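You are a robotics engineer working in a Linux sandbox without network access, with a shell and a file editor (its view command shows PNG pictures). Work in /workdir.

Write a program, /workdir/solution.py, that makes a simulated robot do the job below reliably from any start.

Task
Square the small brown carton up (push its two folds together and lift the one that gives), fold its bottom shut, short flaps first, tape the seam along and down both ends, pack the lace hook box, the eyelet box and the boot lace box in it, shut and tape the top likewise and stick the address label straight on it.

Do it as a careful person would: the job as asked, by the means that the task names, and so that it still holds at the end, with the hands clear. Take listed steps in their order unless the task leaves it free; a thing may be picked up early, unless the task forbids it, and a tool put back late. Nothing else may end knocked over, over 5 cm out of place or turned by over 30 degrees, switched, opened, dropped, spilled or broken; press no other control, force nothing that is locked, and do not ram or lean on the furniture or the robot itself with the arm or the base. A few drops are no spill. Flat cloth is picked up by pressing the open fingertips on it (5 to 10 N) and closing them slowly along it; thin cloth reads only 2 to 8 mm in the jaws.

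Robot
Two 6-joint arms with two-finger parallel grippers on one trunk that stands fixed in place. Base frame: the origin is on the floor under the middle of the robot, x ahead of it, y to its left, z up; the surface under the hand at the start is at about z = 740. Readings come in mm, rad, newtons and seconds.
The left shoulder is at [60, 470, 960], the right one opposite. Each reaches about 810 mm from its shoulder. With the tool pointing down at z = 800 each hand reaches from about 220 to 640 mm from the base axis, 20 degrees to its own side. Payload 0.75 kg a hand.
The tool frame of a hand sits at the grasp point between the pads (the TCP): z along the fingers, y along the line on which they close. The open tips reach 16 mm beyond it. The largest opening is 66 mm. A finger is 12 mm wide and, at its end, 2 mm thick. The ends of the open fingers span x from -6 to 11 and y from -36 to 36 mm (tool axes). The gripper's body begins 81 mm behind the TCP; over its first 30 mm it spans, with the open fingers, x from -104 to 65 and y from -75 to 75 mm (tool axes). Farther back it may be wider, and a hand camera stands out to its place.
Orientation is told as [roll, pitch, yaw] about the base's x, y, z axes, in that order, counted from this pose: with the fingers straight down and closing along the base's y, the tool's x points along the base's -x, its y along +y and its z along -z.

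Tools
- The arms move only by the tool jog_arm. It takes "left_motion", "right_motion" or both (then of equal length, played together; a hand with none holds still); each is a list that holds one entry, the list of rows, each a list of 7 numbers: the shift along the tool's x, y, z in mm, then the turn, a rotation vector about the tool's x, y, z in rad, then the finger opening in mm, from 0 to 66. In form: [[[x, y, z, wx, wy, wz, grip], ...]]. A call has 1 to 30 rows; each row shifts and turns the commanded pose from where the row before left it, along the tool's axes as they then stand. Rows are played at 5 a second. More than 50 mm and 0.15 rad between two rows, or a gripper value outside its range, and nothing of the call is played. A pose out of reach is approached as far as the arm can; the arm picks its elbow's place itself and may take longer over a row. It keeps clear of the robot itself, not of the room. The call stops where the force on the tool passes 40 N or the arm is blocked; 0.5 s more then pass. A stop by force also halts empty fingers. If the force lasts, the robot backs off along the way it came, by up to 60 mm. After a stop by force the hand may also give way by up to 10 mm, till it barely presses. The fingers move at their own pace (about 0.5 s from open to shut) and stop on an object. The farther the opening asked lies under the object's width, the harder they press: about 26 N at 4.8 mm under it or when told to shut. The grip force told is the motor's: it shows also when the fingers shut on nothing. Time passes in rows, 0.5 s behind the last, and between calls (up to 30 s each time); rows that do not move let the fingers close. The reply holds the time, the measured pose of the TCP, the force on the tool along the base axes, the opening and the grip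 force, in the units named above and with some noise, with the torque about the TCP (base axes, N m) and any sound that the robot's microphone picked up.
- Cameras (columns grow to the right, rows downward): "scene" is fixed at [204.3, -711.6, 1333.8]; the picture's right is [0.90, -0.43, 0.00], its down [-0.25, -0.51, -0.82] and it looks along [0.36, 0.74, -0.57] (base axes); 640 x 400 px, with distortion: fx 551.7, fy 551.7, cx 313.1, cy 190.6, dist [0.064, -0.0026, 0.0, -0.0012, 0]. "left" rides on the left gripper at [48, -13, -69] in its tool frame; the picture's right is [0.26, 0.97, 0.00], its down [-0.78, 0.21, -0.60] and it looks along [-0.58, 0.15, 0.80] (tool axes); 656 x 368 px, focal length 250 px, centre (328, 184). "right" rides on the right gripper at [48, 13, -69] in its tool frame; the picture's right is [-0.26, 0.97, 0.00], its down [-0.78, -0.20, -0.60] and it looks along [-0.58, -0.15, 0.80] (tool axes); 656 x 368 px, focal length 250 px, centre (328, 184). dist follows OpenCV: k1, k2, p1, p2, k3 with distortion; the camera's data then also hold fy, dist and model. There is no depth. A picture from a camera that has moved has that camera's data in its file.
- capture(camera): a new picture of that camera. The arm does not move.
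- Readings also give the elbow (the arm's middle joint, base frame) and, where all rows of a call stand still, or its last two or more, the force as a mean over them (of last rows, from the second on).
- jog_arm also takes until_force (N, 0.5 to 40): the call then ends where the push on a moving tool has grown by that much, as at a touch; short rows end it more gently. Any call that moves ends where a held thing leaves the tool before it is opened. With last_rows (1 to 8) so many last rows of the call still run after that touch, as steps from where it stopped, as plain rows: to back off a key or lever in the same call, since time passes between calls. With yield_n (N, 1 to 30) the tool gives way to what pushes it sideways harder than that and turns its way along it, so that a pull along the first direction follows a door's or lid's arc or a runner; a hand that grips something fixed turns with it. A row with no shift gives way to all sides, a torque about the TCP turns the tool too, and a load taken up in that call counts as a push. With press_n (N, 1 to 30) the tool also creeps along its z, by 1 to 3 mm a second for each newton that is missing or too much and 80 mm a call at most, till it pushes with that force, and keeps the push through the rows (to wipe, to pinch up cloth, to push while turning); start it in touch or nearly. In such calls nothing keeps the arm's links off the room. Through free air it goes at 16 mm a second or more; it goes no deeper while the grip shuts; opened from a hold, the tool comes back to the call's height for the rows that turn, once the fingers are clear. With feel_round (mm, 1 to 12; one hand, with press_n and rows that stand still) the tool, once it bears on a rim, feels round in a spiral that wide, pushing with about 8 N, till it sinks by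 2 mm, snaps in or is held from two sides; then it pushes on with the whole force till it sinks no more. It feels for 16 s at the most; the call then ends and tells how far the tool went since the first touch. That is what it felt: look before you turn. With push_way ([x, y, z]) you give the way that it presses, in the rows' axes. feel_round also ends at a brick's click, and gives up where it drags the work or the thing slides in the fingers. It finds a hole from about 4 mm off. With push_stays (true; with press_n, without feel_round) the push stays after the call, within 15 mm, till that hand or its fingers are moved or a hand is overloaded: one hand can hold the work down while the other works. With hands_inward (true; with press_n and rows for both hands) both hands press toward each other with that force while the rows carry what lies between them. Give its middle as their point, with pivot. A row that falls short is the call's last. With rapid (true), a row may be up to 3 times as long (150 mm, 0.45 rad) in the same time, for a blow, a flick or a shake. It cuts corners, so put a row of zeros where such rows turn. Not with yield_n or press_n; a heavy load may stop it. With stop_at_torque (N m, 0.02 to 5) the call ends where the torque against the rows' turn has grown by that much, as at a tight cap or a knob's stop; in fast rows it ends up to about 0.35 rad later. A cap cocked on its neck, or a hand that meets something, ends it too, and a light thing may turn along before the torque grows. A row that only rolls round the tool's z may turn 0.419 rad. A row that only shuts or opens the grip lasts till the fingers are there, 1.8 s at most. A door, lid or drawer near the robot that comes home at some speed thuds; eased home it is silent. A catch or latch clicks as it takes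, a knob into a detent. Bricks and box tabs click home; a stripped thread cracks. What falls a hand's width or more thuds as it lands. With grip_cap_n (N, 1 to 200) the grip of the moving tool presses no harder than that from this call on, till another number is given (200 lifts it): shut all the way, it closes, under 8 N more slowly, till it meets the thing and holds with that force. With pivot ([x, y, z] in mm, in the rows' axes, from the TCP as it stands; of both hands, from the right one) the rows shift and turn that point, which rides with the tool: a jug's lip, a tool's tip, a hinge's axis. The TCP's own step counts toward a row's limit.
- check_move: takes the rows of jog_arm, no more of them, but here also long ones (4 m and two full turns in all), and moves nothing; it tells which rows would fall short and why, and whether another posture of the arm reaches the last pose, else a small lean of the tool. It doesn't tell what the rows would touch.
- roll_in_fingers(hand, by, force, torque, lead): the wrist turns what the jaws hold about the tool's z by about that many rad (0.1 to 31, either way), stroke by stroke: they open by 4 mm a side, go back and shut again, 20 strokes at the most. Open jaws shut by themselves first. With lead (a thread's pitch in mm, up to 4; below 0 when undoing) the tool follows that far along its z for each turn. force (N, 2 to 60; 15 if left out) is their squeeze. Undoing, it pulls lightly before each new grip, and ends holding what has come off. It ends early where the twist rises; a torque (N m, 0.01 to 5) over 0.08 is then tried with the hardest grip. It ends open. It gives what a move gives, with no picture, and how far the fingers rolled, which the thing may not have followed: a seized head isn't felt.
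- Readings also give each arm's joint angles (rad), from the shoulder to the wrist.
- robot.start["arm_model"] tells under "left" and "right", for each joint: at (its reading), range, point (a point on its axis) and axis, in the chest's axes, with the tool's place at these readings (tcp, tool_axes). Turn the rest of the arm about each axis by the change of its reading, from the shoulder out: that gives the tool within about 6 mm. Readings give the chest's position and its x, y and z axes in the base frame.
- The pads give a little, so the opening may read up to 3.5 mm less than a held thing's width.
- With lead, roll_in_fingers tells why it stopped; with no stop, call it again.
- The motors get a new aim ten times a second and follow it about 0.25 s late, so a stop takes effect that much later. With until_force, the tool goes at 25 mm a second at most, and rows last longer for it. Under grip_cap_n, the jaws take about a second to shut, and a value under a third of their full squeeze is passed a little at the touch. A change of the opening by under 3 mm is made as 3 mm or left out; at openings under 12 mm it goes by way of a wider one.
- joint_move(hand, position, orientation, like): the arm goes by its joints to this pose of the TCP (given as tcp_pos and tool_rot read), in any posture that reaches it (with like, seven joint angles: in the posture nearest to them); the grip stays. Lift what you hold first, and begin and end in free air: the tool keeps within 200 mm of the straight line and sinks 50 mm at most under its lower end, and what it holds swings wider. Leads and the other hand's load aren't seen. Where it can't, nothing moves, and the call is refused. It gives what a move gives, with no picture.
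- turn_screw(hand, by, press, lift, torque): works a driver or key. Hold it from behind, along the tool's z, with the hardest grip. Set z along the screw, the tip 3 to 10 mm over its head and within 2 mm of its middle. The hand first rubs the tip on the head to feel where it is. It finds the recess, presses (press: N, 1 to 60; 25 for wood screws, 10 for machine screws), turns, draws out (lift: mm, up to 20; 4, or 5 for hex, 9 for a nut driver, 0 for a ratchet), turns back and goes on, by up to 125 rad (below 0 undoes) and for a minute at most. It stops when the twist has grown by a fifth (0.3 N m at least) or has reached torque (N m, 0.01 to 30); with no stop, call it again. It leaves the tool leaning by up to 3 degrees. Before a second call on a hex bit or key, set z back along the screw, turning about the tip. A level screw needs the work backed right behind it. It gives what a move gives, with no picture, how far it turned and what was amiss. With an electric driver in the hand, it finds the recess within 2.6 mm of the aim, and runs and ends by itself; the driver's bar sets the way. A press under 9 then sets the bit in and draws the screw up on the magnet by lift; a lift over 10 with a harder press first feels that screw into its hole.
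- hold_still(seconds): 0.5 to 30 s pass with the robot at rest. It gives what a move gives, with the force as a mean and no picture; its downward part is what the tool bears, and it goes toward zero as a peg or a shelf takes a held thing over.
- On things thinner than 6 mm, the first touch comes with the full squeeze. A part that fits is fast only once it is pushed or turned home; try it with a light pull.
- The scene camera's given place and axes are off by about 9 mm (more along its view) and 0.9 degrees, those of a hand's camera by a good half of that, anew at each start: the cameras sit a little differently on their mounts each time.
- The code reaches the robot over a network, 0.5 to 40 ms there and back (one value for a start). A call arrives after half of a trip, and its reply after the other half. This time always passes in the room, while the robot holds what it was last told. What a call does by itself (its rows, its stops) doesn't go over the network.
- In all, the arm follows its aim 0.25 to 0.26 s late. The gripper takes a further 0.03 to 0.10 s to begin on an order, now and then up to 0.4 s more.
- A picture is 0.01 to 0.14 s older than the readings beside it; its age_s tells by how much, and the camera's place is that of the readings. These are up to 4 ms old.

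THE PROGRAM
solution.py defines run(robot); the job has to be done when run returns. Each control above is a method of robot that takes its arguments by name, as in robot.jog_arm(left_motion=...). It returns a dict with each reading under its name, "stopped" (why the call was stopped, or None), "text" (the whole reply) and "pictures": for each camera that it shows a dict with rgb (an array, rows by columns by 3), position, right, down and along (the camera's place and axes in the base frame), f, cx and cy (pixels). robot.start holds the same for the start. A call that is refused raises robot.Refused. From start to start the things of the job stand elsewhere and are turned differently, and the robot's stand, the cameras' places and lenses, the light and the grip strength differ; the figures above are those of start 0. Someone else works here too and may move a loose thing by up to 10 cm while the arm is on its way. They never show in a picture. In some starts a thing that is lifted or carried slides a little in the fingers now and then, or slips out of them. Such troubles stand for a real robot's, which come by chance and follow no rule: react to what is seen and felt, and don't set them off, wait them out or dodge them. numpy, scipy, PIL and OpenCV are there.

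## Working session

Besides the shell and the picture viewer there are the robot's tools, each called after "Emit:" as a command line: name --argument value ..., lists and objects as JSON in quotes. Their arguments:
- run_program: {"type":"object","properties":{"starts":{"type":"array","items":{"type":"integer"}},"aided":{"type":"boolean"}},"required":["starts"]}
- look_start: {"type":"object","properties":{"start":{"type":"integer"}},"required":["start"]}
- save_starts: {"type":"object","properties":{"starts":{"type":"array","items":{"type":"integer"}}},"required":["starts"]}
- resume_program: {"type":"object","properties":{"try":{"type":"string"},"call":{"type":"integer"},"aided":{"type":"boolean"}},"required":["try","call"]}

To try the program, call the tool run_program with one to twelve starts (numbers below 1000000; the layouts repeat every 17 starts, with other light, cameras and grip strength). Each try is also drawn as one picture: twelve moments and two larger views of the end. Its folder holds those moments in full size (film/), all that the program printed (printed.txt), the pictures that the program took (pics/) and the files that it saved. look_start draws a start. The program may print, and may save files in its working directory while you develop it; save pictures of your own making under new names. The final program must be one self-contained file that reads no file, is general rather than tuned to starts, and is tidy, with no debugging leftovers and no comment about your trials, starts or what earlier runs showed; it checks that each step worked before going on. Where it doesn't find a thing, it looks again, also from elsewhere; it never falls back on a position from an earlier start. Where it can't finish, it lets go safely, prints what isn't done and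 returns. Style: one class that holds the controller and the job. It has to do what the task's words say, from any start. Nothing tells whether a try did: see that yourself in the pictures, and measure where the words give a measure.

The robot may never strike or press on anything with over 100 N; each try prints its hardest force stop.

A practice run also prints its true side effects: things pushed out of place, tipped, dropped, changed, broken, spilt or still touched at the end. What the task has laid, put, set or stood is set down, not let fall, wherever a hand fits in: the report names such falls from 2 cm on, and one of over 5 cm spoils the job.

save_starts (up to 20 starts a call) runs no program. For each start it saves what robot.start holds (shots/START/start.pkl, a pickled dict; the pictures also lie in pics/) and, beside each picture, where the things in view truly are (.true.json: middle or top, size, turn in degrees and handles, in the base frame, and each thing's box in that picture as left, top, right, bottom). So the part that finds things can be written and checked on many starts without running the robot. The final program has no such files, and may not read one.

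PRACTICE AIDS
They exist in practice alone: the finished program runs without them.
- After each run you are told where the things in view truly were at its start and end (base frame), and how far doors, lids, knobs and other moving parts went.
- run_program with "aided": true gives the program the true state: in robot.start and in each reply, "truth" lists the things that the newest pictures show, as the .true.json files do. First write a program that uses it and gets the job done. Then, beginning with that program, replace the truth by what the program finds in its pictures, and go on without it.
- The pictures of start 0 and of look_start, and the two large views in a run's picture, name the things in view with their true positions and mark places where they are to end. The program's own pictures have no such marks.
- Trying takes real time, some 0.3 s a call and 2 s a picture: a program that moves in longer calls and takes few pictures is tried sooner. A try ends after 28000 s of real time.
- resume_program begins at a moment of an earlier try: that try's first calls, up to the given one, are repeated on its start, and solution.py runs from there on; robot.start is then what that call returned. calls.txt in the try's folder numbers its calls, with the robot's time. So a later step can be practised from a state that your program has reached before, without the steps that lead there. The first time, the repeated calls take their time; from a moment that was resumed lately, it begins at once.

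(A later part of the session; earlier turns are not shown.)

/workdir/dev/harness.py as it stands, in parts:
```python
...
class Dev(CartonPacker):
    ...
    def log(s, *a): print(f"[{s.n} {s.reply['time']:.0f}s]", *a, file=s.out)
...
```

Emit:
run_program --starts '[2,4,8,10,12,13,14,15]' --aided true

```text
start 2: the program ran to its end; ended at 238 s after 98 calls; force stops 0; side effects: none; picture: runs/063_start2/film.png
truly, at the start (base frame, mm): small brown carton middle [422.0, -148.0, 742.0], turned -95.0 degrees; lace hook box middle [377.0, 133.0, 766.0], turned 98.0 degrees; small brown carton inside top [378.0, -144.0, 814.0], turned -95.0 degrees; eyelet box middle [365.0, 219.0, 765.0], turned 98.0 degrees; boot lace box middle [353.0, 303.0, 764.0], turned 98.0 degrees; address label middle [516.0, 83.0, 815.0], turned -82.0 degrees; goods board middle [365.0, 217.0, 744.0], turned 98.0 degrees; small brown carton back wall middle [410.0, -288.0, 751.0], turned to 178.0 degrees (shut 90.0, open 0.0); small brown carton back bottom flap middle [324.0, -280.0, 751.0], turned to 0.0 degrees (shut 90.0, open 0.0); small brown carton front bottom flap middle [336.0, -141.0, 742.0], turned to -0.0 degrees (shut 90.0, open 0.0); small brown carton left bottom flap middle [343.0, -111.0, 748.0], turned to 0.0 degrees (shut 90.0, open 0.0); small brown carton left wall middle [425.0, -118.0, 748.0], turned to 2.0 degrees (shut 90.0, open 0.0); label feeder middle [541.0, 87.0, 777.0], turned -82.0 degrees; small brown carton left top flap middle [507.0, -125.0, 748.0], turned to 0.0 degrees (shut 90.0, open 0.0); small brown carton back top flap middle [496.0, -295.0, 751.0], turned to 0.0 degrees (shut 90.0, open 0.0); small brown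 carton front top flap middle [508.0, -156.0, 742.0], turned to -0.0 degrees (shut 90.0, open 0.0)
truly, at the end (base frame, mm): small brown carton middle [422.0, -148.0, 742.0], turned -95.0 degrees; lace hook box middle [377.0, 133.0, 766.0], turned 98.0 degrees; eyelet box middle [365.0, 219.0, 765.0], turned 98.0 degrees; boot lace box middle [353.0, 303.0, 764.0], turned 98.0 degrees; address label middle [516.0, 83.0, 815.0], turned -82.0 degrees; red tape gun middle [503.0, -582.0, 769.0], turned -22.0 degrees; label feeder middle [541.0, 87.0, 777.0], turned -82.0 degrees; goods board middle [365.0, 217.0, 744.0], turned 98.0 degrees; small brown carton right top flap middle [489.0, -325.0, 744.0], turned to -0.0 degrees (shut 90.0, open 0.0); small brown carton left wall middle [425.0, -118.0, 748.0], turned to 2.0 degrees (shut 90.0, open 0.0); small brown carton left top flap middle [507.0, -125.0, 748.0], turned to 0.0 degrees (shut 90.0, open 0.0); polishing cloth middle [721.0, 138.0, 761.0], its own corners [[674.0, 95.0, 745.0], [721.0, 48.0, 745.0], [779.0, 183.0, 745.0], [659.0, 152.0, 752.0]], 22% lying open; small brown carton back top flap middle [496.0, -295.0, 751.0], turned to 0.0 degrees (shut 90.0, open 0.0); rag tray middle [723.0, 115.0, 757.0], turned -90.0 degrees; small brown carton left bottom flap middle [343.0, -111.0, 748.0], turned to 0.0 degrees (shut 90.0, open 0.0); small brown carton back wall middle [410.0, -288.0, 751.0], turned to 178.0 degrees (shut 90.0, open 0.0)
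truly, parts that move: small brown carton back wall turns from 90 (shut) to 0 (open) degrees: 178 at the start, 178 to 178 on the way, 178 at the end; small brown carton back bottom flap turns from 90 (shut) to 0 (open) degrees: 0 at the start, 0 to 0 on the way, 0 at the end; small brown carton front bottom flap turns from 90 (shut) to 0 (open) degrees: -0 at the start, -0 to -0 on the way, -0 at the end; small brown carton left bottom flap turns from 90 (shut) to 0 (open) degrees: 0 at the start, 0 to 0 on the way, 0 at the end; small brown carton left wall turns from 90 (shut) to 0 (open) degrees: 2 at the start, 2 to 2 on the way, 2 at the end; small brown carton left top flap turns from 90 (shut) to 0 (open) degrees: 0 at the start, 0 to 0 on the way, 0 at the end; small brown carton back top flap turns from 90 (shut) to 0 (open) degrees: 0 at the start, 0 to 0 on the way, 0 at the end; small brown carton front top flap turns from 90 (shut) to 0 (open) degrees: -0 at the start, -0 to -0 on the way, -0 at the end

start 4: the program ran to its end; ended at 207 s after 87 calls; force stops 0; side effects: none; picture: runs/063_start4/film.png
truly, at the start (base frame, mm): small brown carton middle [396.0, -182.0, 742.0], turned -97.0 degrees; lace hook box middle [296.0, 14.0, 766.0], turned 83.0 degrees; small brown carton inside top [352.0, -177.0, 813.0], turned -97.0 degrees; eyelet box middle [308.0, 100.0, 765.0], turned 83.0 degrees; boot lace box middle [318.0, 183.0, 764.0], turned 83.0 degrees; address label middle [464.0, 111.0, 815.0], turned -105.0 degrees; small brown carton left wall middle [399.0, -152.0, 748.0], turned to 2.0 degrees (shut 90.0, open 0.0); goods board middle [307.0, 98.0, 744.0], turned 83.0 degrees; small brown carton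 left bottom flap middle [318.0, -142.0, 748.0], turned to 0.0 degrees (shut 90.0, open 0.0); small brown carton front bottom flap middle [310.0, -172.0, 742.0], turned to 0.0 degrees (shut 90.0, open 0.0); label feeder middle [489.0, 104.0, 777.0], turned -105.0 degrees; small brown carton left top flap middle [481.0, -162.0, 748.0], turned to 0.0 degrees (shut 90.0, open 0.0); small brown carton front top flap middle [482.0, -192.0, 742.0], turned to 0.0 degrees (shut 90.0, open 0.0); small brown carton back wall middle [379.0, -321.0, 751.0], turned to 178.0 degrees (shut 90.0, open 0.0); small brown carton back bottom flap middle [294.0, -311.0, 751.0], turned to 0.0 degrees (shut 90.0, open 0.0); small brown carton back top flap middle [465.0, -331.0, 751.0], turned to 0.0 degrees (shut 90.0, open 0.0)
truly, at the end (base frame, mm): small brown carton middle [396.0, -182.0, 742.0], turned -97.0 degrees; lace hook box middle [296.0, 14.0, 766.0], turned 83.0 degrees; small brown carton inside top [352.0, -177.0, 813.0], turned -97.0 degrees; eyelet box middle [308.0, 100.0, 765.0], turned 83.0 degrees; boot lace box middle [318.0, 183.0, 764.0], turned 83.0 degrees; address label middle [464.0, 111.0, 815.0], turned -105.0 degrees; red tape gun middle [402.0, -541.0, 769.0], turned 23.0 degrees; label feeder middle [489.0, 104.0, 777.0], turned -105.0 degrees; goods board middle [307.0, 98.0, 744.0], turned 83.0 degrees; small brown carton right wall middle [376.0, -351.0, 744.0], turned to 2.0 degrees (shut 90.0, open 0.0); small brown carton right bottom flap middle [294.0, -341.0, 744.0], turned to -0.0 degrees (shut 90.0, open 0.0); small brown carton right top flap middle [458.0, -361.0, 744.0], turned to -0.0 degrees (shut 90.0, open 0.0); small brown carton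 back wall middle [379.0, -321.0, 751.0], turned to 178.0 degrees (shut 90.0, open 0.0); polishing cloth middle [671.0, 188.0, 761.0], its own corners [[624.0, 144.0, 745.0], [671.0, 98.0, 745.0], [729.0, 233.0, 745.0], [609.0, 202.0, 752.0]], 22% lying open; small brown carton back bottom flap middle [294.0, -311.0, 751.0], turned to 0.0 degrees (shut 90.0, open 0.0); rag tray middle [673.0, 165.0, 757.0], turned -90.0 degrees
truly, parts that move: small brown carton left wall turns from 90 (shut) to 0 (open) degrees: 2 at the start, 2 to 2 on the way, 2 at the end; small brown carton left bottom flap turns from 90 (shut) to 0 (open) degrees: 0 at the start, 0 to 0 on the way, 0 at the end; small brown carton front bottom flap turns from 90 (shut) to 0 (open) degrees: 0 at the start, 0 to 0 on the way, 0 at the end; small brown carton left top flap turns from 90 (shut) to 0 (open) degrees: 0 at the start, 0 to 0 on the way, 0 at the end; small brown carton front top flap turns from 90 (shut) to 0 (open) degrees: 0 at the start, 0 to 0 on the way, 0 at the end; small brown carton back wall turns from 90 (shut) to 0 (open) degrees: 178 at the start, 178 to 178 on the way, 178 at the end; small brown carton back bottom flap turns from 90 (shut) to 0 (open) degrees: 0 at the start, 0 to 0 on the way, 0 at the end; small brown carton back top flap turns from 90 (shut) to 0 (open) degrees: 0 at the start, 0 to 0 on the way, 0 at the end

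start 8: the program ran to its end; ended at 179 s after 65 calls; force stops 0; side effects: none; picture: runs/063_start8/film.png
truly, at the start (base frame, mm): small brown carton middle [395.0, -104.0, 742.0], turned -88.0 degrees; lace hook box middle [332.0, 330.0, 766.0], turned -94.0 degrees; small brown carton inside top [350.0, -105.0, 813.0], turned -88.0 degrees; eyelet box middle [327.0, 243.0, 765.0], turned -94.0 degrees; boot lace box middle [322.0, 160.0, 764.0], turned -94.0 degrees; address label middle [477.0, 167.0, 815.0], turned -108.0 degrees; goods board middle [327.0, 245.0, 744.0], turned -94.0 degrees; small brown carton left bottom flap middle [311.0, -77.0, 748.0], turned to 0.0 degrees (shut 90.0, open 0.0); small brown carton front bottom flap middle [308.0, -107.0, 742.0], turned to 0.0 degrees (shut 90.0, open 0.0); small brown carton left wall middle [394.0, -74.0, 748.0], turned to 2.0 degrees (shut 90.0, open 0.0); label feeder middle [502.0, 159.0, 777.0], turned -108.0 degrees; small brown carton back bottom flap middle [313.0, -247.0, 751.0], turned to 0.0 degrees (shut 90.0, open 0.0); small brown carton back wall middle [399.0, -244.0, 751.0], turned to 178.0 degrees (shut 90.0, open 0.0); small brown carton left top flap middle [476.0, -71.0, 748.0], turned to 0.0 degrees (shut 90.0, open 0.0); small brown carton front top flap middle [481.0, -101.0, 742.0], turned to 0.0 degrees (shut 90.0, open 0.0); small brown carton right bottom flap middle [318.0, -277.0, 744.0], turned to -0.0 degrees (shut 90.0, open 0.0)
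truly, at the end (base frame, mm): lace hook box middle [332.0, 330.0, 766.0], turned -94.0 degrees; small brown carton inside top [350.0, -105.0, 813.0], turned -88.0 degrees; eyelet box middle [327.0, 243.0, 765.0], turned -94.0 degrees; address label middle [477.0, 167.0, 815.0], turned -108.0 degrees; edge fence middle [543.0, 602.0, 769.0], turned -180.0 degrees; goods board middle [327.0, 245.0, 744.0], turned -94.0 degrees; striker plate middle [543.0, 664.0, 765.0], turned -180.0 degrees; red tape gun middle [476.0, -513.0, 769.0], turned 5.0 degrees
truly, parts that move: small brown carton left bottom flap turns from 90 (shut) to 0 (open) degrees: 0 at the start, 0 to 0 on the way, 0 at the end; small brown carton front bottom flap turns from 90 (shut) to 0 (open) degrees: 0 at the start, 0 to 0 on the way, 0 at the end; small brown carton left wall turns from 90 (shut) to 0 (open) degrees: 2 at the start, 2 to 2 on the way, 2 at the end; small brown carton back bottom flap turns from 90 (shut) to 0 (open) degrees: 0 at the start, 0 to 0 on the way, 0 at the end; small brown carton back wall turns from 90 (shut) to 0 (open) degrees: 178 at the start, 178 to 178 on the way, 178 at the end; small brown carton left top flap turns from 90 (shut) to 0 (open) degrees: 0 at the start, 0 to 0 on the way, 0 at the end; small brown carton front top flap turns from 90 (shut) to 0 (open) degrees: 0 at the start, 0 to 0 on the way, 0 at the end; small brown carton right bottom flap turns from 90 (shut) to 0 (open) degrees: -0 at the start, -0 to -0 on the way, -0 at the end
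EXC Error(f"the move was stopped ({reply['stopped'] or 'out of reach'})")
RuntimeError: the move was stopped (out of reach)

start 10: the program ran to its end; ended at 134 s after 52 calls; force stops 0; side effects: none; picture: runs/063_start10/film.png
truly, at the start (base frame, mm): small brown carton middle [380.0, -164.0, 742.0], turned -114.0 degrees; lace hook box middle [329.0, 197.0, 766.0], turned -91.0 degrees; small brown carton inside top [340.0, -146.0, 813.0], turned -114.0 degrees; eyelet box middle [328.0, 110.0, 765.0], turned -91.0 degrees; boot lace box middle [327.0, 26.0, 764.0], turned -91.0 degrees; address label middle [464.0, 196.0, 815.0], turned -79.0 degrees; goods board middle [328.0, 112.0, 744.0], turned -91.0 degrees; label feeder middle [490.0, 201.0, 777.0], turned -79.0 degrees; small brown carton back wall middle [324.0, -292.0, 751.0], turned to 178.0 degrees (shut 90.0, open 0.0); small brown carton left wall middle [393.0, -137.0, 748.0], turned to 2.0 degrees (shut 90.0, open 0.0); small brown carton back bottom flap middle [245.0, -257.0, 751.0], turned to 0.0 degrees (shut 90.0, open 0.0); small brown carton back top flap middle [403.0, -327.0, 751.0], turned to 0.0 degrees (shut 90.0, open 0.0); small brown carton left bottom flap middle [317.0, -103.0, 748.0], turned to 0.0 degrees (shut 90.0, open 0.0); small brown carton front bottom flap middle [302.0, -129.0, 742.0], turned to 0.0 degrees (shut 90.0, open 0.0); small brown carton left top flap middle [468.0, -170.0, 748.0], turned to 0.0 degrees (shut 90.0, open 0.0); small brown carton front top flap middle [459.0, -199.0, 742.0], turned to 0.0 degrees (shut 90.0, open 0.0)
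truly, at the end (base frame, mm): small brown carton middle [380.0, -164.0, 742.0], turned -114.0 degrees; lace hook box middle [329.0, 197.0, 766.0], turned -91.0 degrees; small brown carton inside top [340.0, -146.0, 813.0], turned -114.0 degrees; eyelet box middle [328.0, 110.0, 765.0], turned -91.0 degrees; boot lace box middle [327.0, 26.0, 764.0], turned -91.0 degrees; address label middle [464.0, 196.0, 815.0], turned -79.0 degrees; small brown carton back bottom flap middle [245.0, -257.0, 751.0], turned to 0.0 degrees (shut 90.0, open 0.0); small brown carton back wall middle [324.0, -292.0, 751.0], turned to 178.0 degrees (shut 90.0, open 0.0); small brown carton front bottom flap middle [302.0, -129.0, 742.0], turned to 0.0 degrees (shut 90.0, open 0.0); small brown carton left bottom flap middle [317.0, -103.0, 748.0], turned to 0.0 degrees (shut 90.0, open 0.0); small brown carton back top flap middle [403.0, -327.0, 751.0], turned to 0.0 degrees (shut 90.0, open 0.0); small brown carton left wall middle [393.0, -137.0, 748.0], turned to 2.0 degrees (shut 90.0, open 0.0); label feeder middle [490.0, 201.0, 777.0], turned -79.0 degrees
truly, parts that move: small brown carton back wall turns from 90 (shut) to 0 (open) degrees: 178 at the start, 178 to 178 on the way, 178 at the end; small brown carton left wall turns from 90 (shut) to 0 (open) degrees: 2 at the start, 2 to 2 on the way, 2 at the end; small brown carton back bottom flap turns from 90 (shut) to 0 (open) degrees: 0 at the start, 0 to 0 on the way, 0 at the end; small brown carton back top flap turns from 90 (shut) to 0 (open) degrees: 0 at the start, 0 to 0 on the way, 0 at the end; small brown carton left bottom flap turns from 90 (shut) to 0 (open) degrees: 0 at the start, 0 to 0 on the way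, 0 at the end; small brown carton front bottom flap turns from 90 (shut) to 0 (open) degrees: 0 at the start, 0 to 0 on the way, 0 at the end; small brown carton left top flap turns from 90 (shut) to 0 (open) degrees: 0 at the start, 0 to 0 on the way, 0 at the end; small brown carton front top flap turns from 90 (shut) to 0 (open) degrees: 0 at the start, 0 to 0 on the way, 0 at the end
EXC Error(f"the move was stopped ({reply['stopped'] or 'out of reach'})")
RuntimeError: the move was stopped (out of reach)

start 12: the program ran to its end; ended at 204 s after 83 calls; force stops 0; side effects: none; picture: runs/063_start12/film.png
truly, at the start (base frame, mm): small brown carton middle [468.0, -200.0, 742.0], turned -90.0 degrees; lace hook box middle [393.0, 220.0, 766.0], turned -90.0 degrees; small brown carton inside top [423.0, -200.0, 813.0], turned -90.0 degrees; eyelet box middle [393.0, 133.0, 765.0], turned -90.0 degrees; boot lace box middle [393.0, 49.0, 764.0], turned -90.0 degrees; address label middle [572.0, 120.0, 815.0], turned -90.0 degrees; goods board middle [393.0, 135.0, 744.0], turned -90.0 degrees; small brown carton left bottom flap middle [386.0, -170.0, 748.0], turned to 0.0 degrees (shut 90.0, open 0.0); small brown carton front bottom flap middle [382.0, -200.0, 742.0], turned to 0.0 degrees (shut 90.0, open 0.0); small brown carton back bottom flap middle [382.0, -340.0, 751.0], turned to 0.0 degrees (shut 90.0, open 0.0); small brown carton left wall middle [468.0, -170.0, 748.0], turned to 2.0 degrees (shut 90.0, open 0.0); label feeder middle [598.0, 120.0, 777.0], turned -90.0 degrees; small brown carton right bottom flap middle [386.0, -370.0, 744.0], turned to -0.0 degrees (shut 90.0, open 0.0); small brown carton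 back wall middle [468.0, -340.0, 751.0], turned to 178.0 degrees (shut 90.0, open 0.0); small brown carton right wall middle [468.0, -370.0, 744.0], turned to 2.0 degrees (shut 90.0, open 0.0); small brown carton left top flap middle [551.0, -170.0, 748.0], turned to 0.0 degrees (shut 90.0, open 0.0)
truly, at the end (base frame, mm): lace hook box middle [393.0, 220.0, 766.0], turned -90.0 degrees; small brown carton inside top [423.0, -200.0, 813.0], turned -90.0 degrees; eyelet box middle [393.0, 133.0, 765.0], turned -90.0 degrees; boot lace box middle [393.0, 49.0, 764.0], turned -90.0 degrees; address label middle [572.0, 120.0, 815.0], turned -90.0 degrees; red tape gun middle [498.0, -529.0, 769.0], turned 0.0 degrees; label feeder middle [598.0, 120.0, 777.0], turned -90.0 degrees; small brown carton right bottom flap middle [386.0, -370.0, 744.0], turned to -0.0 degrees (shut 90.0, open 0.0); goods board middle [393.0, 135.0, 744.0], turned -90.0 degrees; small brown carton right wall middle [468.0, -370.0, 744.0], turned to 2.0 degrees (shut 90.0, open 0.0); small brown carton back bottom flap middle [382.0, -340.0, 751.0], turned to 0.0 degrees (shut 90.0, open 0.0); small brown carton back wall middle [468.0, -340.0, 751.0], turned to 178.0 degrees (shut 90.0, open 0.0); small brown carton right top flap middle [551.0, -370.0, 744.0], turned to -0.0 degrees (shut 90.0, open 0.0); small brown carton back top flap middle [554.0, -340.0, 751.0], turned to 0.0 degrees (shut 90.0, open 0.0); polishing cloth middle [771.0, 188.0, 761.0], its own corners [[724.0, 145.0, 745.0], [771.0, 98.0, 745.0], [829.0, 233.0, 745.0], [709.0, 202.0, 752.0]], 22% lying open; rag tray middle [773.0, 165.0, 757.0], turned -90.0 degrees
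truly, parts that move: small brown carton left bottom flap turns from 90 (shut) to 0 (open) degrees: 0 at the start, 0 to 0 on the way, 0 at the end; small brown carton front bottom flap turns from 90 (shut) to 0 (open) degrees: 0 at the start, 0 to 0 on the way, 0 at the end; small brown carton back bottom flap turns from 90 (shut) to 0 (open) degrees: 0 at the start, 0 to 0 on the way, 0 at the end; small brown carton left wall turns from 90 (shut) to 0 (open) degrees: 2 at the start, 2 to 2 on the way, 2 at the end; small brown carton right bottom flap turns from 90 (shut) to 0 (open) degrees: -0 at the start, -0 to -0 on the way, -0 at the end; small brown carton back wall turns from 90 (shut) to 0 (open) degrees: 178 at the start, 178 to 178 on the way, 178 at the end; small brown carton right wall turns from 90 (shut) to 0 (open) degrees: 2 at the start, 2 to 2 on the way, 2 at the end; small brown carton left top flap turns from 90 (shut) to 0 (open) degrees: 0 at the start, 0 to 0 on the way, 0 at the end

start 13: the program ran to its end; ended at 212 s after 85 calls; force stops 0; side effects: none; picture: runs/063_start13/film.png
truly, at the start (base frame, mm): small brown carton middle [395.0, -118.0, 742.0], turned -76.0 degrees; lace hook box middle [342.0, 251.0, 766.0], turned -89.0 degrees; small brown carton inside top [352.0, -129.0, 813.0], turned -76.0 degrees; eyelet box middle [344.0, 164.0, 765.0], turned -89.0 degrees; boot lace box middle [345.0, 80.0, 764.0], turned -89.0 degrees; address label middle [472.0, 234.0, 815.0], turned -94.0 degrees; small brown carton left bottom flap middle [307.0, -109.0, 748.0], turned to 0.0 degrees (shut 90.0, open 0.0); small brown carton front bottom flap middle [311.0, -139.0, 742.0], turned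 to 0.0 degrees (shut 90.0, open 0.0); small brown carton left wall middle [387.0, -89.0, 748.0], turned to 2.0 degrees (shut 90.0, open 0.0); goods board middle [344.0, 166.0, 744.0], turned -89.0 degrees; label feeder middle [498.0, 232.0, 777.0], turned -94.0 degrees; small brown carton left top flap middle [467.0, -69.0, 748.0], turned to 0.0 degrees (shut 90.0, open 0.0); small brown carton back bottom flap middle [345.0, -275.0, 751.0], turned to 0.0 degrees (shut 90.0, open 0.0); small brown carton front top flap middle [479.0, -97.0, 742.0], turned to 0.0 degrees (shut 90.0, open 0.0); small brown carton back wall middle [429.0, -254.0, 751.0], turned to 178.0 degrees (shut 90.0, open 0.0); small brown carton back top flap middle [513.0, -233.0, 751.0], turned to 0.0 degrees (shut 90.0, open 0.0)
truly, at the end (base frame, mm): small brown carton middle [395.0, -118.0, 742.0], turned -76.0 degrees; small brown carton inside top [352.0, -129.0, 813.0], turned -76.0 degrees; eyelet box middle [344.0, 164.0, 765.0], turned -89.0 degrees; boot lace box middle [345.0, 80.0, 764.0], turned -89.0 degrees; address label middle [472.0, 234.0, 815.0], turned -94.0 degrees; red tape gun middle [453.0, -481.0, 769.0], turned 3.0 degrees; label feeder middle [498.0, 232.0, 777.0], turned -94.0 degrees; small brown carton right bottom flap middle [356.0, -303.0, 744.0], turned to -0.0 degrees (shut 90.0, open 0.0); goods board middle [344.0, 166.0, 744.0], turned -89.0 degrees; small brown carton right wall middle [436.0, -284.0, 744.0], turned to 2.0 degrees (shut 90.0, open 0.0); small brown carton back bottom flap middle [345.0, -275.0, 751.0], turned to 0.0 degrees (shut 90.0, open 0.0); small brown carton back wall middle [429.0, -254.0, 751.0], turned to 178.0 degrees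 (shut 90.0, open 0.0); small brown carton back top flap middle [513.0, -233.0, 751.0], turned to 0.0 degrees (shut 90.0, open 0.0); polishing cloth middle [721.0, 238.0, 761.0], its own corners [[674.0, 194.0, 745.0], [721.0, 148.0, 745.0], [779.0, 283.0, 745.0], [659.0, 252.0, 752.0]], 22% lying open; rag tray middle [723.0, 215.0, 757.0], turned -90.0 degrees; orange t-shirt middle [456.0, -848.0, 784.0], its own corners (two of the hem, then the upper outer ends) [[550.0, -839.0, 744.0], [446.0, -867.0, 742.0], [537.0, -719.0, 752.0], [525.0, -907.0, 741.0]], the middle of its top edge [346.0, -815.0, 744.0], 12% lying open
truly, parts that move: small brown carton left bottom flap turns from 90 (shut) to 0 (open) degrees: 0 at the start, 0 to 0 on the way, 0 at the end; small brown carton front bottom flap turns from 90 (shut) to 0 (open) degrees: 0 at the start, 0 to 0 on the way, 0 at the end; small brown carton left wall turns from 90 (shut) to 0 (open) degrees: 2 at the start, 2 to 2 on the way, 2 at the end; small brown carton left top flap turns from 90 (shut) to 0 (open) degrees: 0 at the start, 0 to 0 on the way, 0 at the end; small brown carton back bottom flap turns from 90 (shut) to 0 (open) degrees: 0 at the start, 0 to 0 on the way, 0 at the end; small brown carton front top flap turns from 90 (shut) to 0 (open) degrees: 0 at the start, 0 to 0 on the way, 0 at the end; small brown carton back wall turns from 90 (shut) to 0 (open) degrees: 178 at the start, 178 to 178 on the way, 178 at the end; small brown carton back top flap turns from 90 (shut) to 0 (open) degrees: 0 at the start, 0 to 0 on the way, 0 at the end

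start 14: the program ran to its end; ended at 219 s after 90 calls; force stops 0; side effects: none; picture: runs/063_start14/film.png
truly, at the start (base frame, mm): small brown carton middle [426.0, -173.0, 742.0], turned -108.0 degrees; lace hook box middle [329.0, 21.0, 766.0], turned 91.0 degrees; small brown carton inside top [383.0, -159.0, 813.0], turned -108.0 degrees; eyelet box middle [328.0, 108.0, 765.0], turned 91.0 degrees; boot lace box middle [327.0, 192.0, 764.0], turned 91.0 degrees; address label middle [522.0, 158.0, 815.0], turned -82.0 degrees; goods board middle [328.0, 106.0, 744.0], turned 91.0 degrees; small brown carton left bottom flap middle [357.0, -119.0, 748.0], turned to 0.0 degrees (shut 90.0, open 0.0); small brown carton front bottom flap middle [344.0, -147.0, 742.0], turned to 0.0 degrees (shut 90.0, open 0.0); small brown carton back bottom flap middle [301.0, -280.0, 751.0], turned to 0.0 degrees (shut 90.0, open 0.0); small brown carton left wall middle [435.0, -144.0, 748.0], turned to 2.0 degrees (shut 90.0, open 0.0); small brown carton back wall middle [383.0, -306.0, 751.0], turned to 178.0 degrees (shut 90.0, open 0.0); small brown carton left top flap middle [513.0, -170.0, 748.0], turned to 0.0 degrees (shut 90.0, open 0.0); small brown carton front top flap middle [508.0, -200.0, 742.0], turned to 0.0 degrees (shut 90.0, open 0.0); small brown carton back top flap middle [465.0, -333.0, 751.0], turned to 0.0 degrees (shut 90.0, open 0.0); label feeder middle [548.0, 162.0, 777.0], turned -82.0 degrees
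truly, at the end (base frame, mm): small brown carton middle [426.0, -173.0, 742.0], turned -108.0 degrees; lace hook box middle [329.0, 21.0, 766.0], turned 91.0 degrees; eyelet box middle [328.0, 108.0, 765.0], turned 91.0 degrees; boot lace box middle [327.0, 192.0, 764.0], turned 91.0 degrees; address label middle [522.0, 158.0, 815.0], turned -82.0 degrees; red tape gun middle [441.0, -512.0, 769.0], turned 3.0 degrees; label feeder middle [548.0, 162.0, 777.0], turned -82.0 degrees; small brown carton right top flap middle [452.0, -360.0, 744.0], turned to -0.0 degrees (shut 90.0, open 0.0); small brown carton right wall middle [373.0, -335.0, 744.0], turned to 2.0 degrees (shut 90.0, open 0.0); small brown carton back top flap middle [465.0, -333.0, 751.0], turned to 0.0 degrees (shut 90.0, open 0.0); small brown carton back wall middle [383.0, -306.0, 751.0], turned to 178.0 degrees (shut 90.0, open 0.0); goods board middle [328.0, 106.0, 744.0], turned 91.0 degrees; small brown carton back bottom flap middle [301.0, -280.0, 751.0], turned to 0.0 degrees (shut 90.0, open 0.0); polishing cloth middle [721.0, 238.0, 761.0], its own corners [[674.0, 194.0, 745.0], [721.0, 148.0, 745.0], [779.0, 283.0, 745.0], [659.0, 252.0, 752.0]], 22% lying open; rag tray middle [723.0, 215.0, 757.0], turned -90.0 degrees; orange t-shirt middle [456.0, -848.0, 784.0], its own corners (two of the hem, then the upper outer ends) [[550.0, -839.0, 744.0], [446.0, -867.0, 742.0], [537.0, -719.0, 752.0], [525.0, -907.0, 741.0]], the middle of its top edge [346.0, -815.0, 744.0], 12% lying open
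truly, parts that move: small brown carton left bottom flap turns from 90 (shut) to 0 (open) degrees: 0 at the start, 0 to 0 on the way, 0 at the end; small brown carton front bottom flap turns from 90 (shut) to 0 (open) degrees: 0 at the start, 0 to 0 on the way, 0 at the end; small brown carton back bottom flap turns from 90 (shut) to 0 (open) degrees: 0 at the start, 0 to 0 on the way, 0 at the end; small brown carton left wall turns from 90 (shut) to 0 (open) degrees: 2 at the start, 2 to 2 on the way, 2 at the end; small brown carton back wall turns from 90 (shut) to 0 (open) degrees: 178 at the start, 178 to 178 on the way, 178 at the end; small brown carton left top flap turns from 90 (shut) to 0 (open) degrees: 0 at the start, 0 to 0 on the way, 0 at the end; small brown carton front top flap turns from 90 (shut) to 0 (open) degrees: 0 at the start, 0 to 0 on the way, 0 at the end; small brown carton back top flap turns from 90 (shut) to 0 (open) degrees: 0 at the start, 0 to 0 on the way, 0 at the end

start 15: the program ran to its end; ended at 196 s after 83 calls; force stops 0; side effects: none; picture: runs/063_start15/film.png
truly, at the start (base frame, mm): small brown carton middle [452.0, -219.0, 742.0], turned -62.0 degrees; lace hook box middle [380.0, 314.0, 766.0], turned -87.0 degrees; small brown carton inside top [413.0, -239.0, 813.0], turned -62.0 degrees; eyelet box middle [385.0, 227.0, 765.0], turned -87.0 degrees; boot lace box middle [389.0, 144.0, 764.0], turned -87.0 degrees; address label middle [533.0, 72.0, 815.0], turned -79.0 degrees; small brown carton left wall middle [438.0, -192.0, 748.0], turned to 2.0 degrees (shut 90.0, open 0.0); small brown carton left bottom flap middle [365.0, -230.0, 748.0], turned to 0.0 degrees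 (shut 90.0, open 0.0); small brown carton front bottom flap middle [376.0, -259.0, 742.0], turned to 0.0 degrees (shut 90.0, open 0.0); goods board middle [385.0, 229.0, 744.0], turned -87.0 degrees; small brown carton left top flap middle [511.0, -154.0, 748.0], turned to 0.0 degrees (shut 90.0, open 0.0); small brown carton front top flap middle [529.0, -179.0, 742.0], turned to 0.0 degrees (shut 90.0, open 0.0); label feeder middle [558.0, 77.0, 777.0], turned -79.0 degrees; small brown carton back wall middle [517.0, -343.0, 751.0], turned to 178.0 degrees (shut 90.0, open 0.0); small brown carton back bottom flap middle [440.0, -383.0, 751.0], turned to 0.0 degrees (shut 90.0, open 0.0); small brown carton back top flap middle [593.0, -303.0, 751.0], turned to 0.0 degrees (shut 90.0, open 0.0)
truly, at the end (base frame, mm): lace hook box middle [380.0, 314.0, 766.0], turned -87.0 degrees; small brown carton inside top [413.0, -239.0, 813.0], turned -62.0 degrees; eyelet box middle [385.0, 227.0, 765.0], turned -87.0 degrees; boot lace box middle [389.0, 144.0, 764.0], turned -87.0 degrees; address label middle [533.0, 72.0, 815.0], turned -79.0 degrees; red tape gun middle [470.0, -547.0, 769.0], turned -18.0 degrees; label feeder middle [558.0, 77.0, 777.0], turned -79.0 degrees; small brown carton back bottom flap middle [440.0, -383.0, 751.0], turned to 0.0 degrees (shut 90.0, open 0.0); goods board middle [385.0, 229.0, 744.0], turned -87.0 degrees; small brown carton back wall middle [517.0, -343.0, 751.0], turned to 178.0 degrees (shut 90.0, open 0.0); polishing cloth middle [721.0, 188.0, 761.0], its own corners [[674.0, 144.0, 745.0], [721.0, 98.0, 745.0], [779.0, 233.0, 745.0], [659.0, 202.0, 752.0]], 22% lying open; rag tray middle [723.0, 165.0, 757.0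], turned -90.0 degrees; small brown carton left top flap middle [511.0, -154.0, 748.0], turned to 0.0 degrees (shut 90.0, open 0.0); small brown carton front bottom flap middle [376.0, -259.0, 742.0], turned to 0.0 degrees (shut 90.0, open 0.0); small brown carton back top flap middle [593.0, -303.0, 751.0], turned to 0.0 degrees (shut 90.0, open 0.0); small brown carton left bottom flap middle [365.0, -230.0, 748.0], turned to 0.0 degrees (shut 90.0, open 0.0)
truly, parts that move: small brown carton left wall turns from 90 (shut) to 0 (open) degrees: 2 at the start, 2 to 2 on the way, 2 at the end; small brown carton left bottom flap turns from 90 (shut) to 0 (open) degrees: 0 at the start, 0 to 0 on the way, 0 at the end; small brown carton front bottom flap turns from 90 (shut) to 0 (open) degrees: 0 at the start, 0 to 0 on the way, 0 at the end; small brown carton left top flap turns from 90 (shut) to 0 (open) degrees: 0 at the start, 0 to 0 on the way, 0 at the end; small brown carton front top flap turns from 90 (shut) to 0 (open) degrees: 0 at the start, 0 to 0 on the way, 0 at the end; small brown carton back wall turns from 90 (shut) to 0 (open) degrees: 178 at the start, 178 to 178 on the way, 178 at the end; small brown carton back bottom flap turns from 90 (shut) to 0 (open) degrees: 0 at the start, 0 to 0 on the way, 0 at the end; small brown carton back top flap turns from 90 (shut) to 0 (open) degrees: 0 at the start, 0 to 0 on the way, 0 at the end
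```

```bash
cd /workdir; cat > dev/errs.py <<'E'
import sys,re,glob,numpy as np
np.set_printoptions(precision=0,suppress=True,linewidth=200)
for d in sorted(glob.glob(f'/workdir/runs/{sys.argv[1]}_start*'),key=lambda d:int(d.split('start')[1])):
    o=[]
    for l in open(d+'/log.txt'):
        m=re.search(r"measure (.*?) \[.*to \[(.*?)\] sup (\S+) TRUE \[(.*?)\] (\S+)",l) or re.search(r"(calibrate) ()\S+ \[(.*?)\] TRUE \[(.*?)\] (\S+)",l)
        if m:
            g=list(m.groups())
            if g[0]=='calibrate': g=['CAL',g[2],l.split()[3],g[3],g[4]]
            a=np.array(g[1].split(),float); t=np.array(g[3].replace(',',' ').split(),float)
            if 'carton' not in g[0]: o.append(f"{re.sub('[^a-zA-Z]','',g[0])[:3]}({a[0]-t[0]:.0f},{a[1]-t[1]:.0f},{(a[2]-float(g[4])+45)%90-45:.0f}|{float(g[2])*100:.0f})")
        elif 'EXC' in l or '!!' in l or 'END' in l: o.append(l.strip()[:150])
    print(d.split('_')[1],' '.join(o))
E
python3 dev/errs.py 063; grep -h leaflet runs/063*/log.txt | cut -c1-200
```

```text
start2 car(48,33,-1|97) CAL(-2,-9,-1|93) blu(1,-8,-1|100) yel(3,-8,-2|69) gre(4,-9,-0|50) gre(6,-9,4|52) gre(4,-5,-1|66) boa(2,-10,-1|53) whi(0,-10,-1|93) red(-9,-9,-1|84) lac(2,-7,-1|94) eye(4,-8,-1|98) boo(6,-8,-2|96) lab(1,-11,-1|100) tap(-9,-9,-1|67) [98 238s] END real 232
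start4 car(-8,13,1|100) CAL(7,-5,-0|94) blu(9,-3,-0|89) yel(10,-4,-0|80) gre(11,-3,-1|47) gre(10,-2,-1|77) boa(9,-5,-1|67) whi(8,-4,-1|92) red(6,-0,0|93) lac(7,-2,-1|93) eye(10,-2,-1|74) boo(7,-2,-1|100) lab(9,-4,-1|97) tap(5,-1,0|88) [87 207s] END real 210
start8 car(4,-14,1|84) [65 179s]   !! jog_arm ["right hand out of reach, approached as far as the arm can: row 22 (row 22: the arm can't take that pose from this posture; sh [65 179s] EXC Traceback (most recent call last): [65 179s] END real 165
start10 car(4,14,0|100) [52 134s]   !! jog_arm ["right hand out of reach, approached as far as the arm can: row 25 (row 25: the arm would meet the robot's body; short by 10.0 [52 134s] EXC Traceback (most recent call last): [52 134s] END real 128
start12 car(18,-5,-1|79) CAL(3,-2,-0|90) blu(-0,-0,0|91) yel(0,-0,0|82) gre(-0,-2,0|65) boa(-0,-2,0|72) whi(-1,1,0|100) red(8,0,1|83) lac(-2,1,0|75) eye(2,0,-0|80) boo(-1,-0,-1|89) lab(1,1,0|100) tap(7,2,0|91) [83 204s] END real 205
start13 car(24,-8,-1|69) CAL(1,-2,-0|91) blu(1,-1,0|89) yel(2,-0,-0|82) gre(4,-3,-0|58) boa(0,-3,0|82) whi(1,-2,0|100) red(5,1,-0|88) lac(1,0,-0|95) eye(1,-0,-0|97) boo(0,0,-1|97) lab(0,-1,0|97) tap(4,1,0|81) [85 212s] END real 203
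start14 car(2,-21,-0|83) CAL(-0,2,0|92) blu(-1,3,0|96) yel(-1,0,-0|76) gre(-1,1,-0|51) gre(-4,2,0|58) boa(-1,-0,0|61) whi(-2,3,1|100) red(8,5,1|86) lac(-0,2,-0|98) eye(-0,2,0|98) boo(-3,2,0|99) lab(-2,3,1|100) tap(8,4,1|85) [90 219s] END real 215
start15 car(-31,-3,1|100) CAL(12,2,-0|92) blu(8,2,1|99) yel(8,2,0|72) gre(9,1,0|78) boa(8,4,1|69) whi(8,4,-0|91) red(21,2,1|86) lac(6,3,0|90) eye(8,3,0|100) boo(8,2,-0|96) lab(10,4,-0|97) tap(20,1,2|67) [83 196s] END real 189
[83 204s] {'label feeder': ([598.0, 120.0, 777.0], -90.0, [120.0, 118.0, 75.0]), 'carton leaflet': ([838.0, -200.0, 873.0], -90.0, [420.0, 193.0, 265.0])}
[85 212s] {'label feeder': ([498.0, 232.0, 777.0], -94.0, [120.0, 118.0, 75.0]), 'carton leaflet': ([721.0, -157.0, 873.0], -99.0, [420.0, 193.0, 265.0])}
[90 219s] {'label feeder': ([548.0, 162.0, 777.0], -82.0, [120.0, 118.0, 75.0]), 'carton leaflet': ([807.0, -144.0, 873.0], -93.0, [420.0, 193.0, 265.0])}
[83 196s] {'label feeder': ([558.0, 77.0, 777.0], -79.0, [120.0, 118.0, 75.0]), 'carton leaflet': ([791.0, -192.0, 873.0], -95.0, [420.0, 193.0, 265.0])}
[98 238s] {'label feeder': ([541.0, 87.0, 777.0], -82.0, [120.0, 118.0, 75.0]), 'carton leaflet': ([710.0, -229.0, 873.0], -97.0, [420.0, 193.0, 265.0])}
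[87 207s] {'label feeder': ([489.0, 104.0, 777.0], -105.0, [120.0, 118.0, 75.0]), 'carton leaflet': ([694.0, -186.0, 873.0], -84.0, [420.0, 193.0, 265.0])}
```

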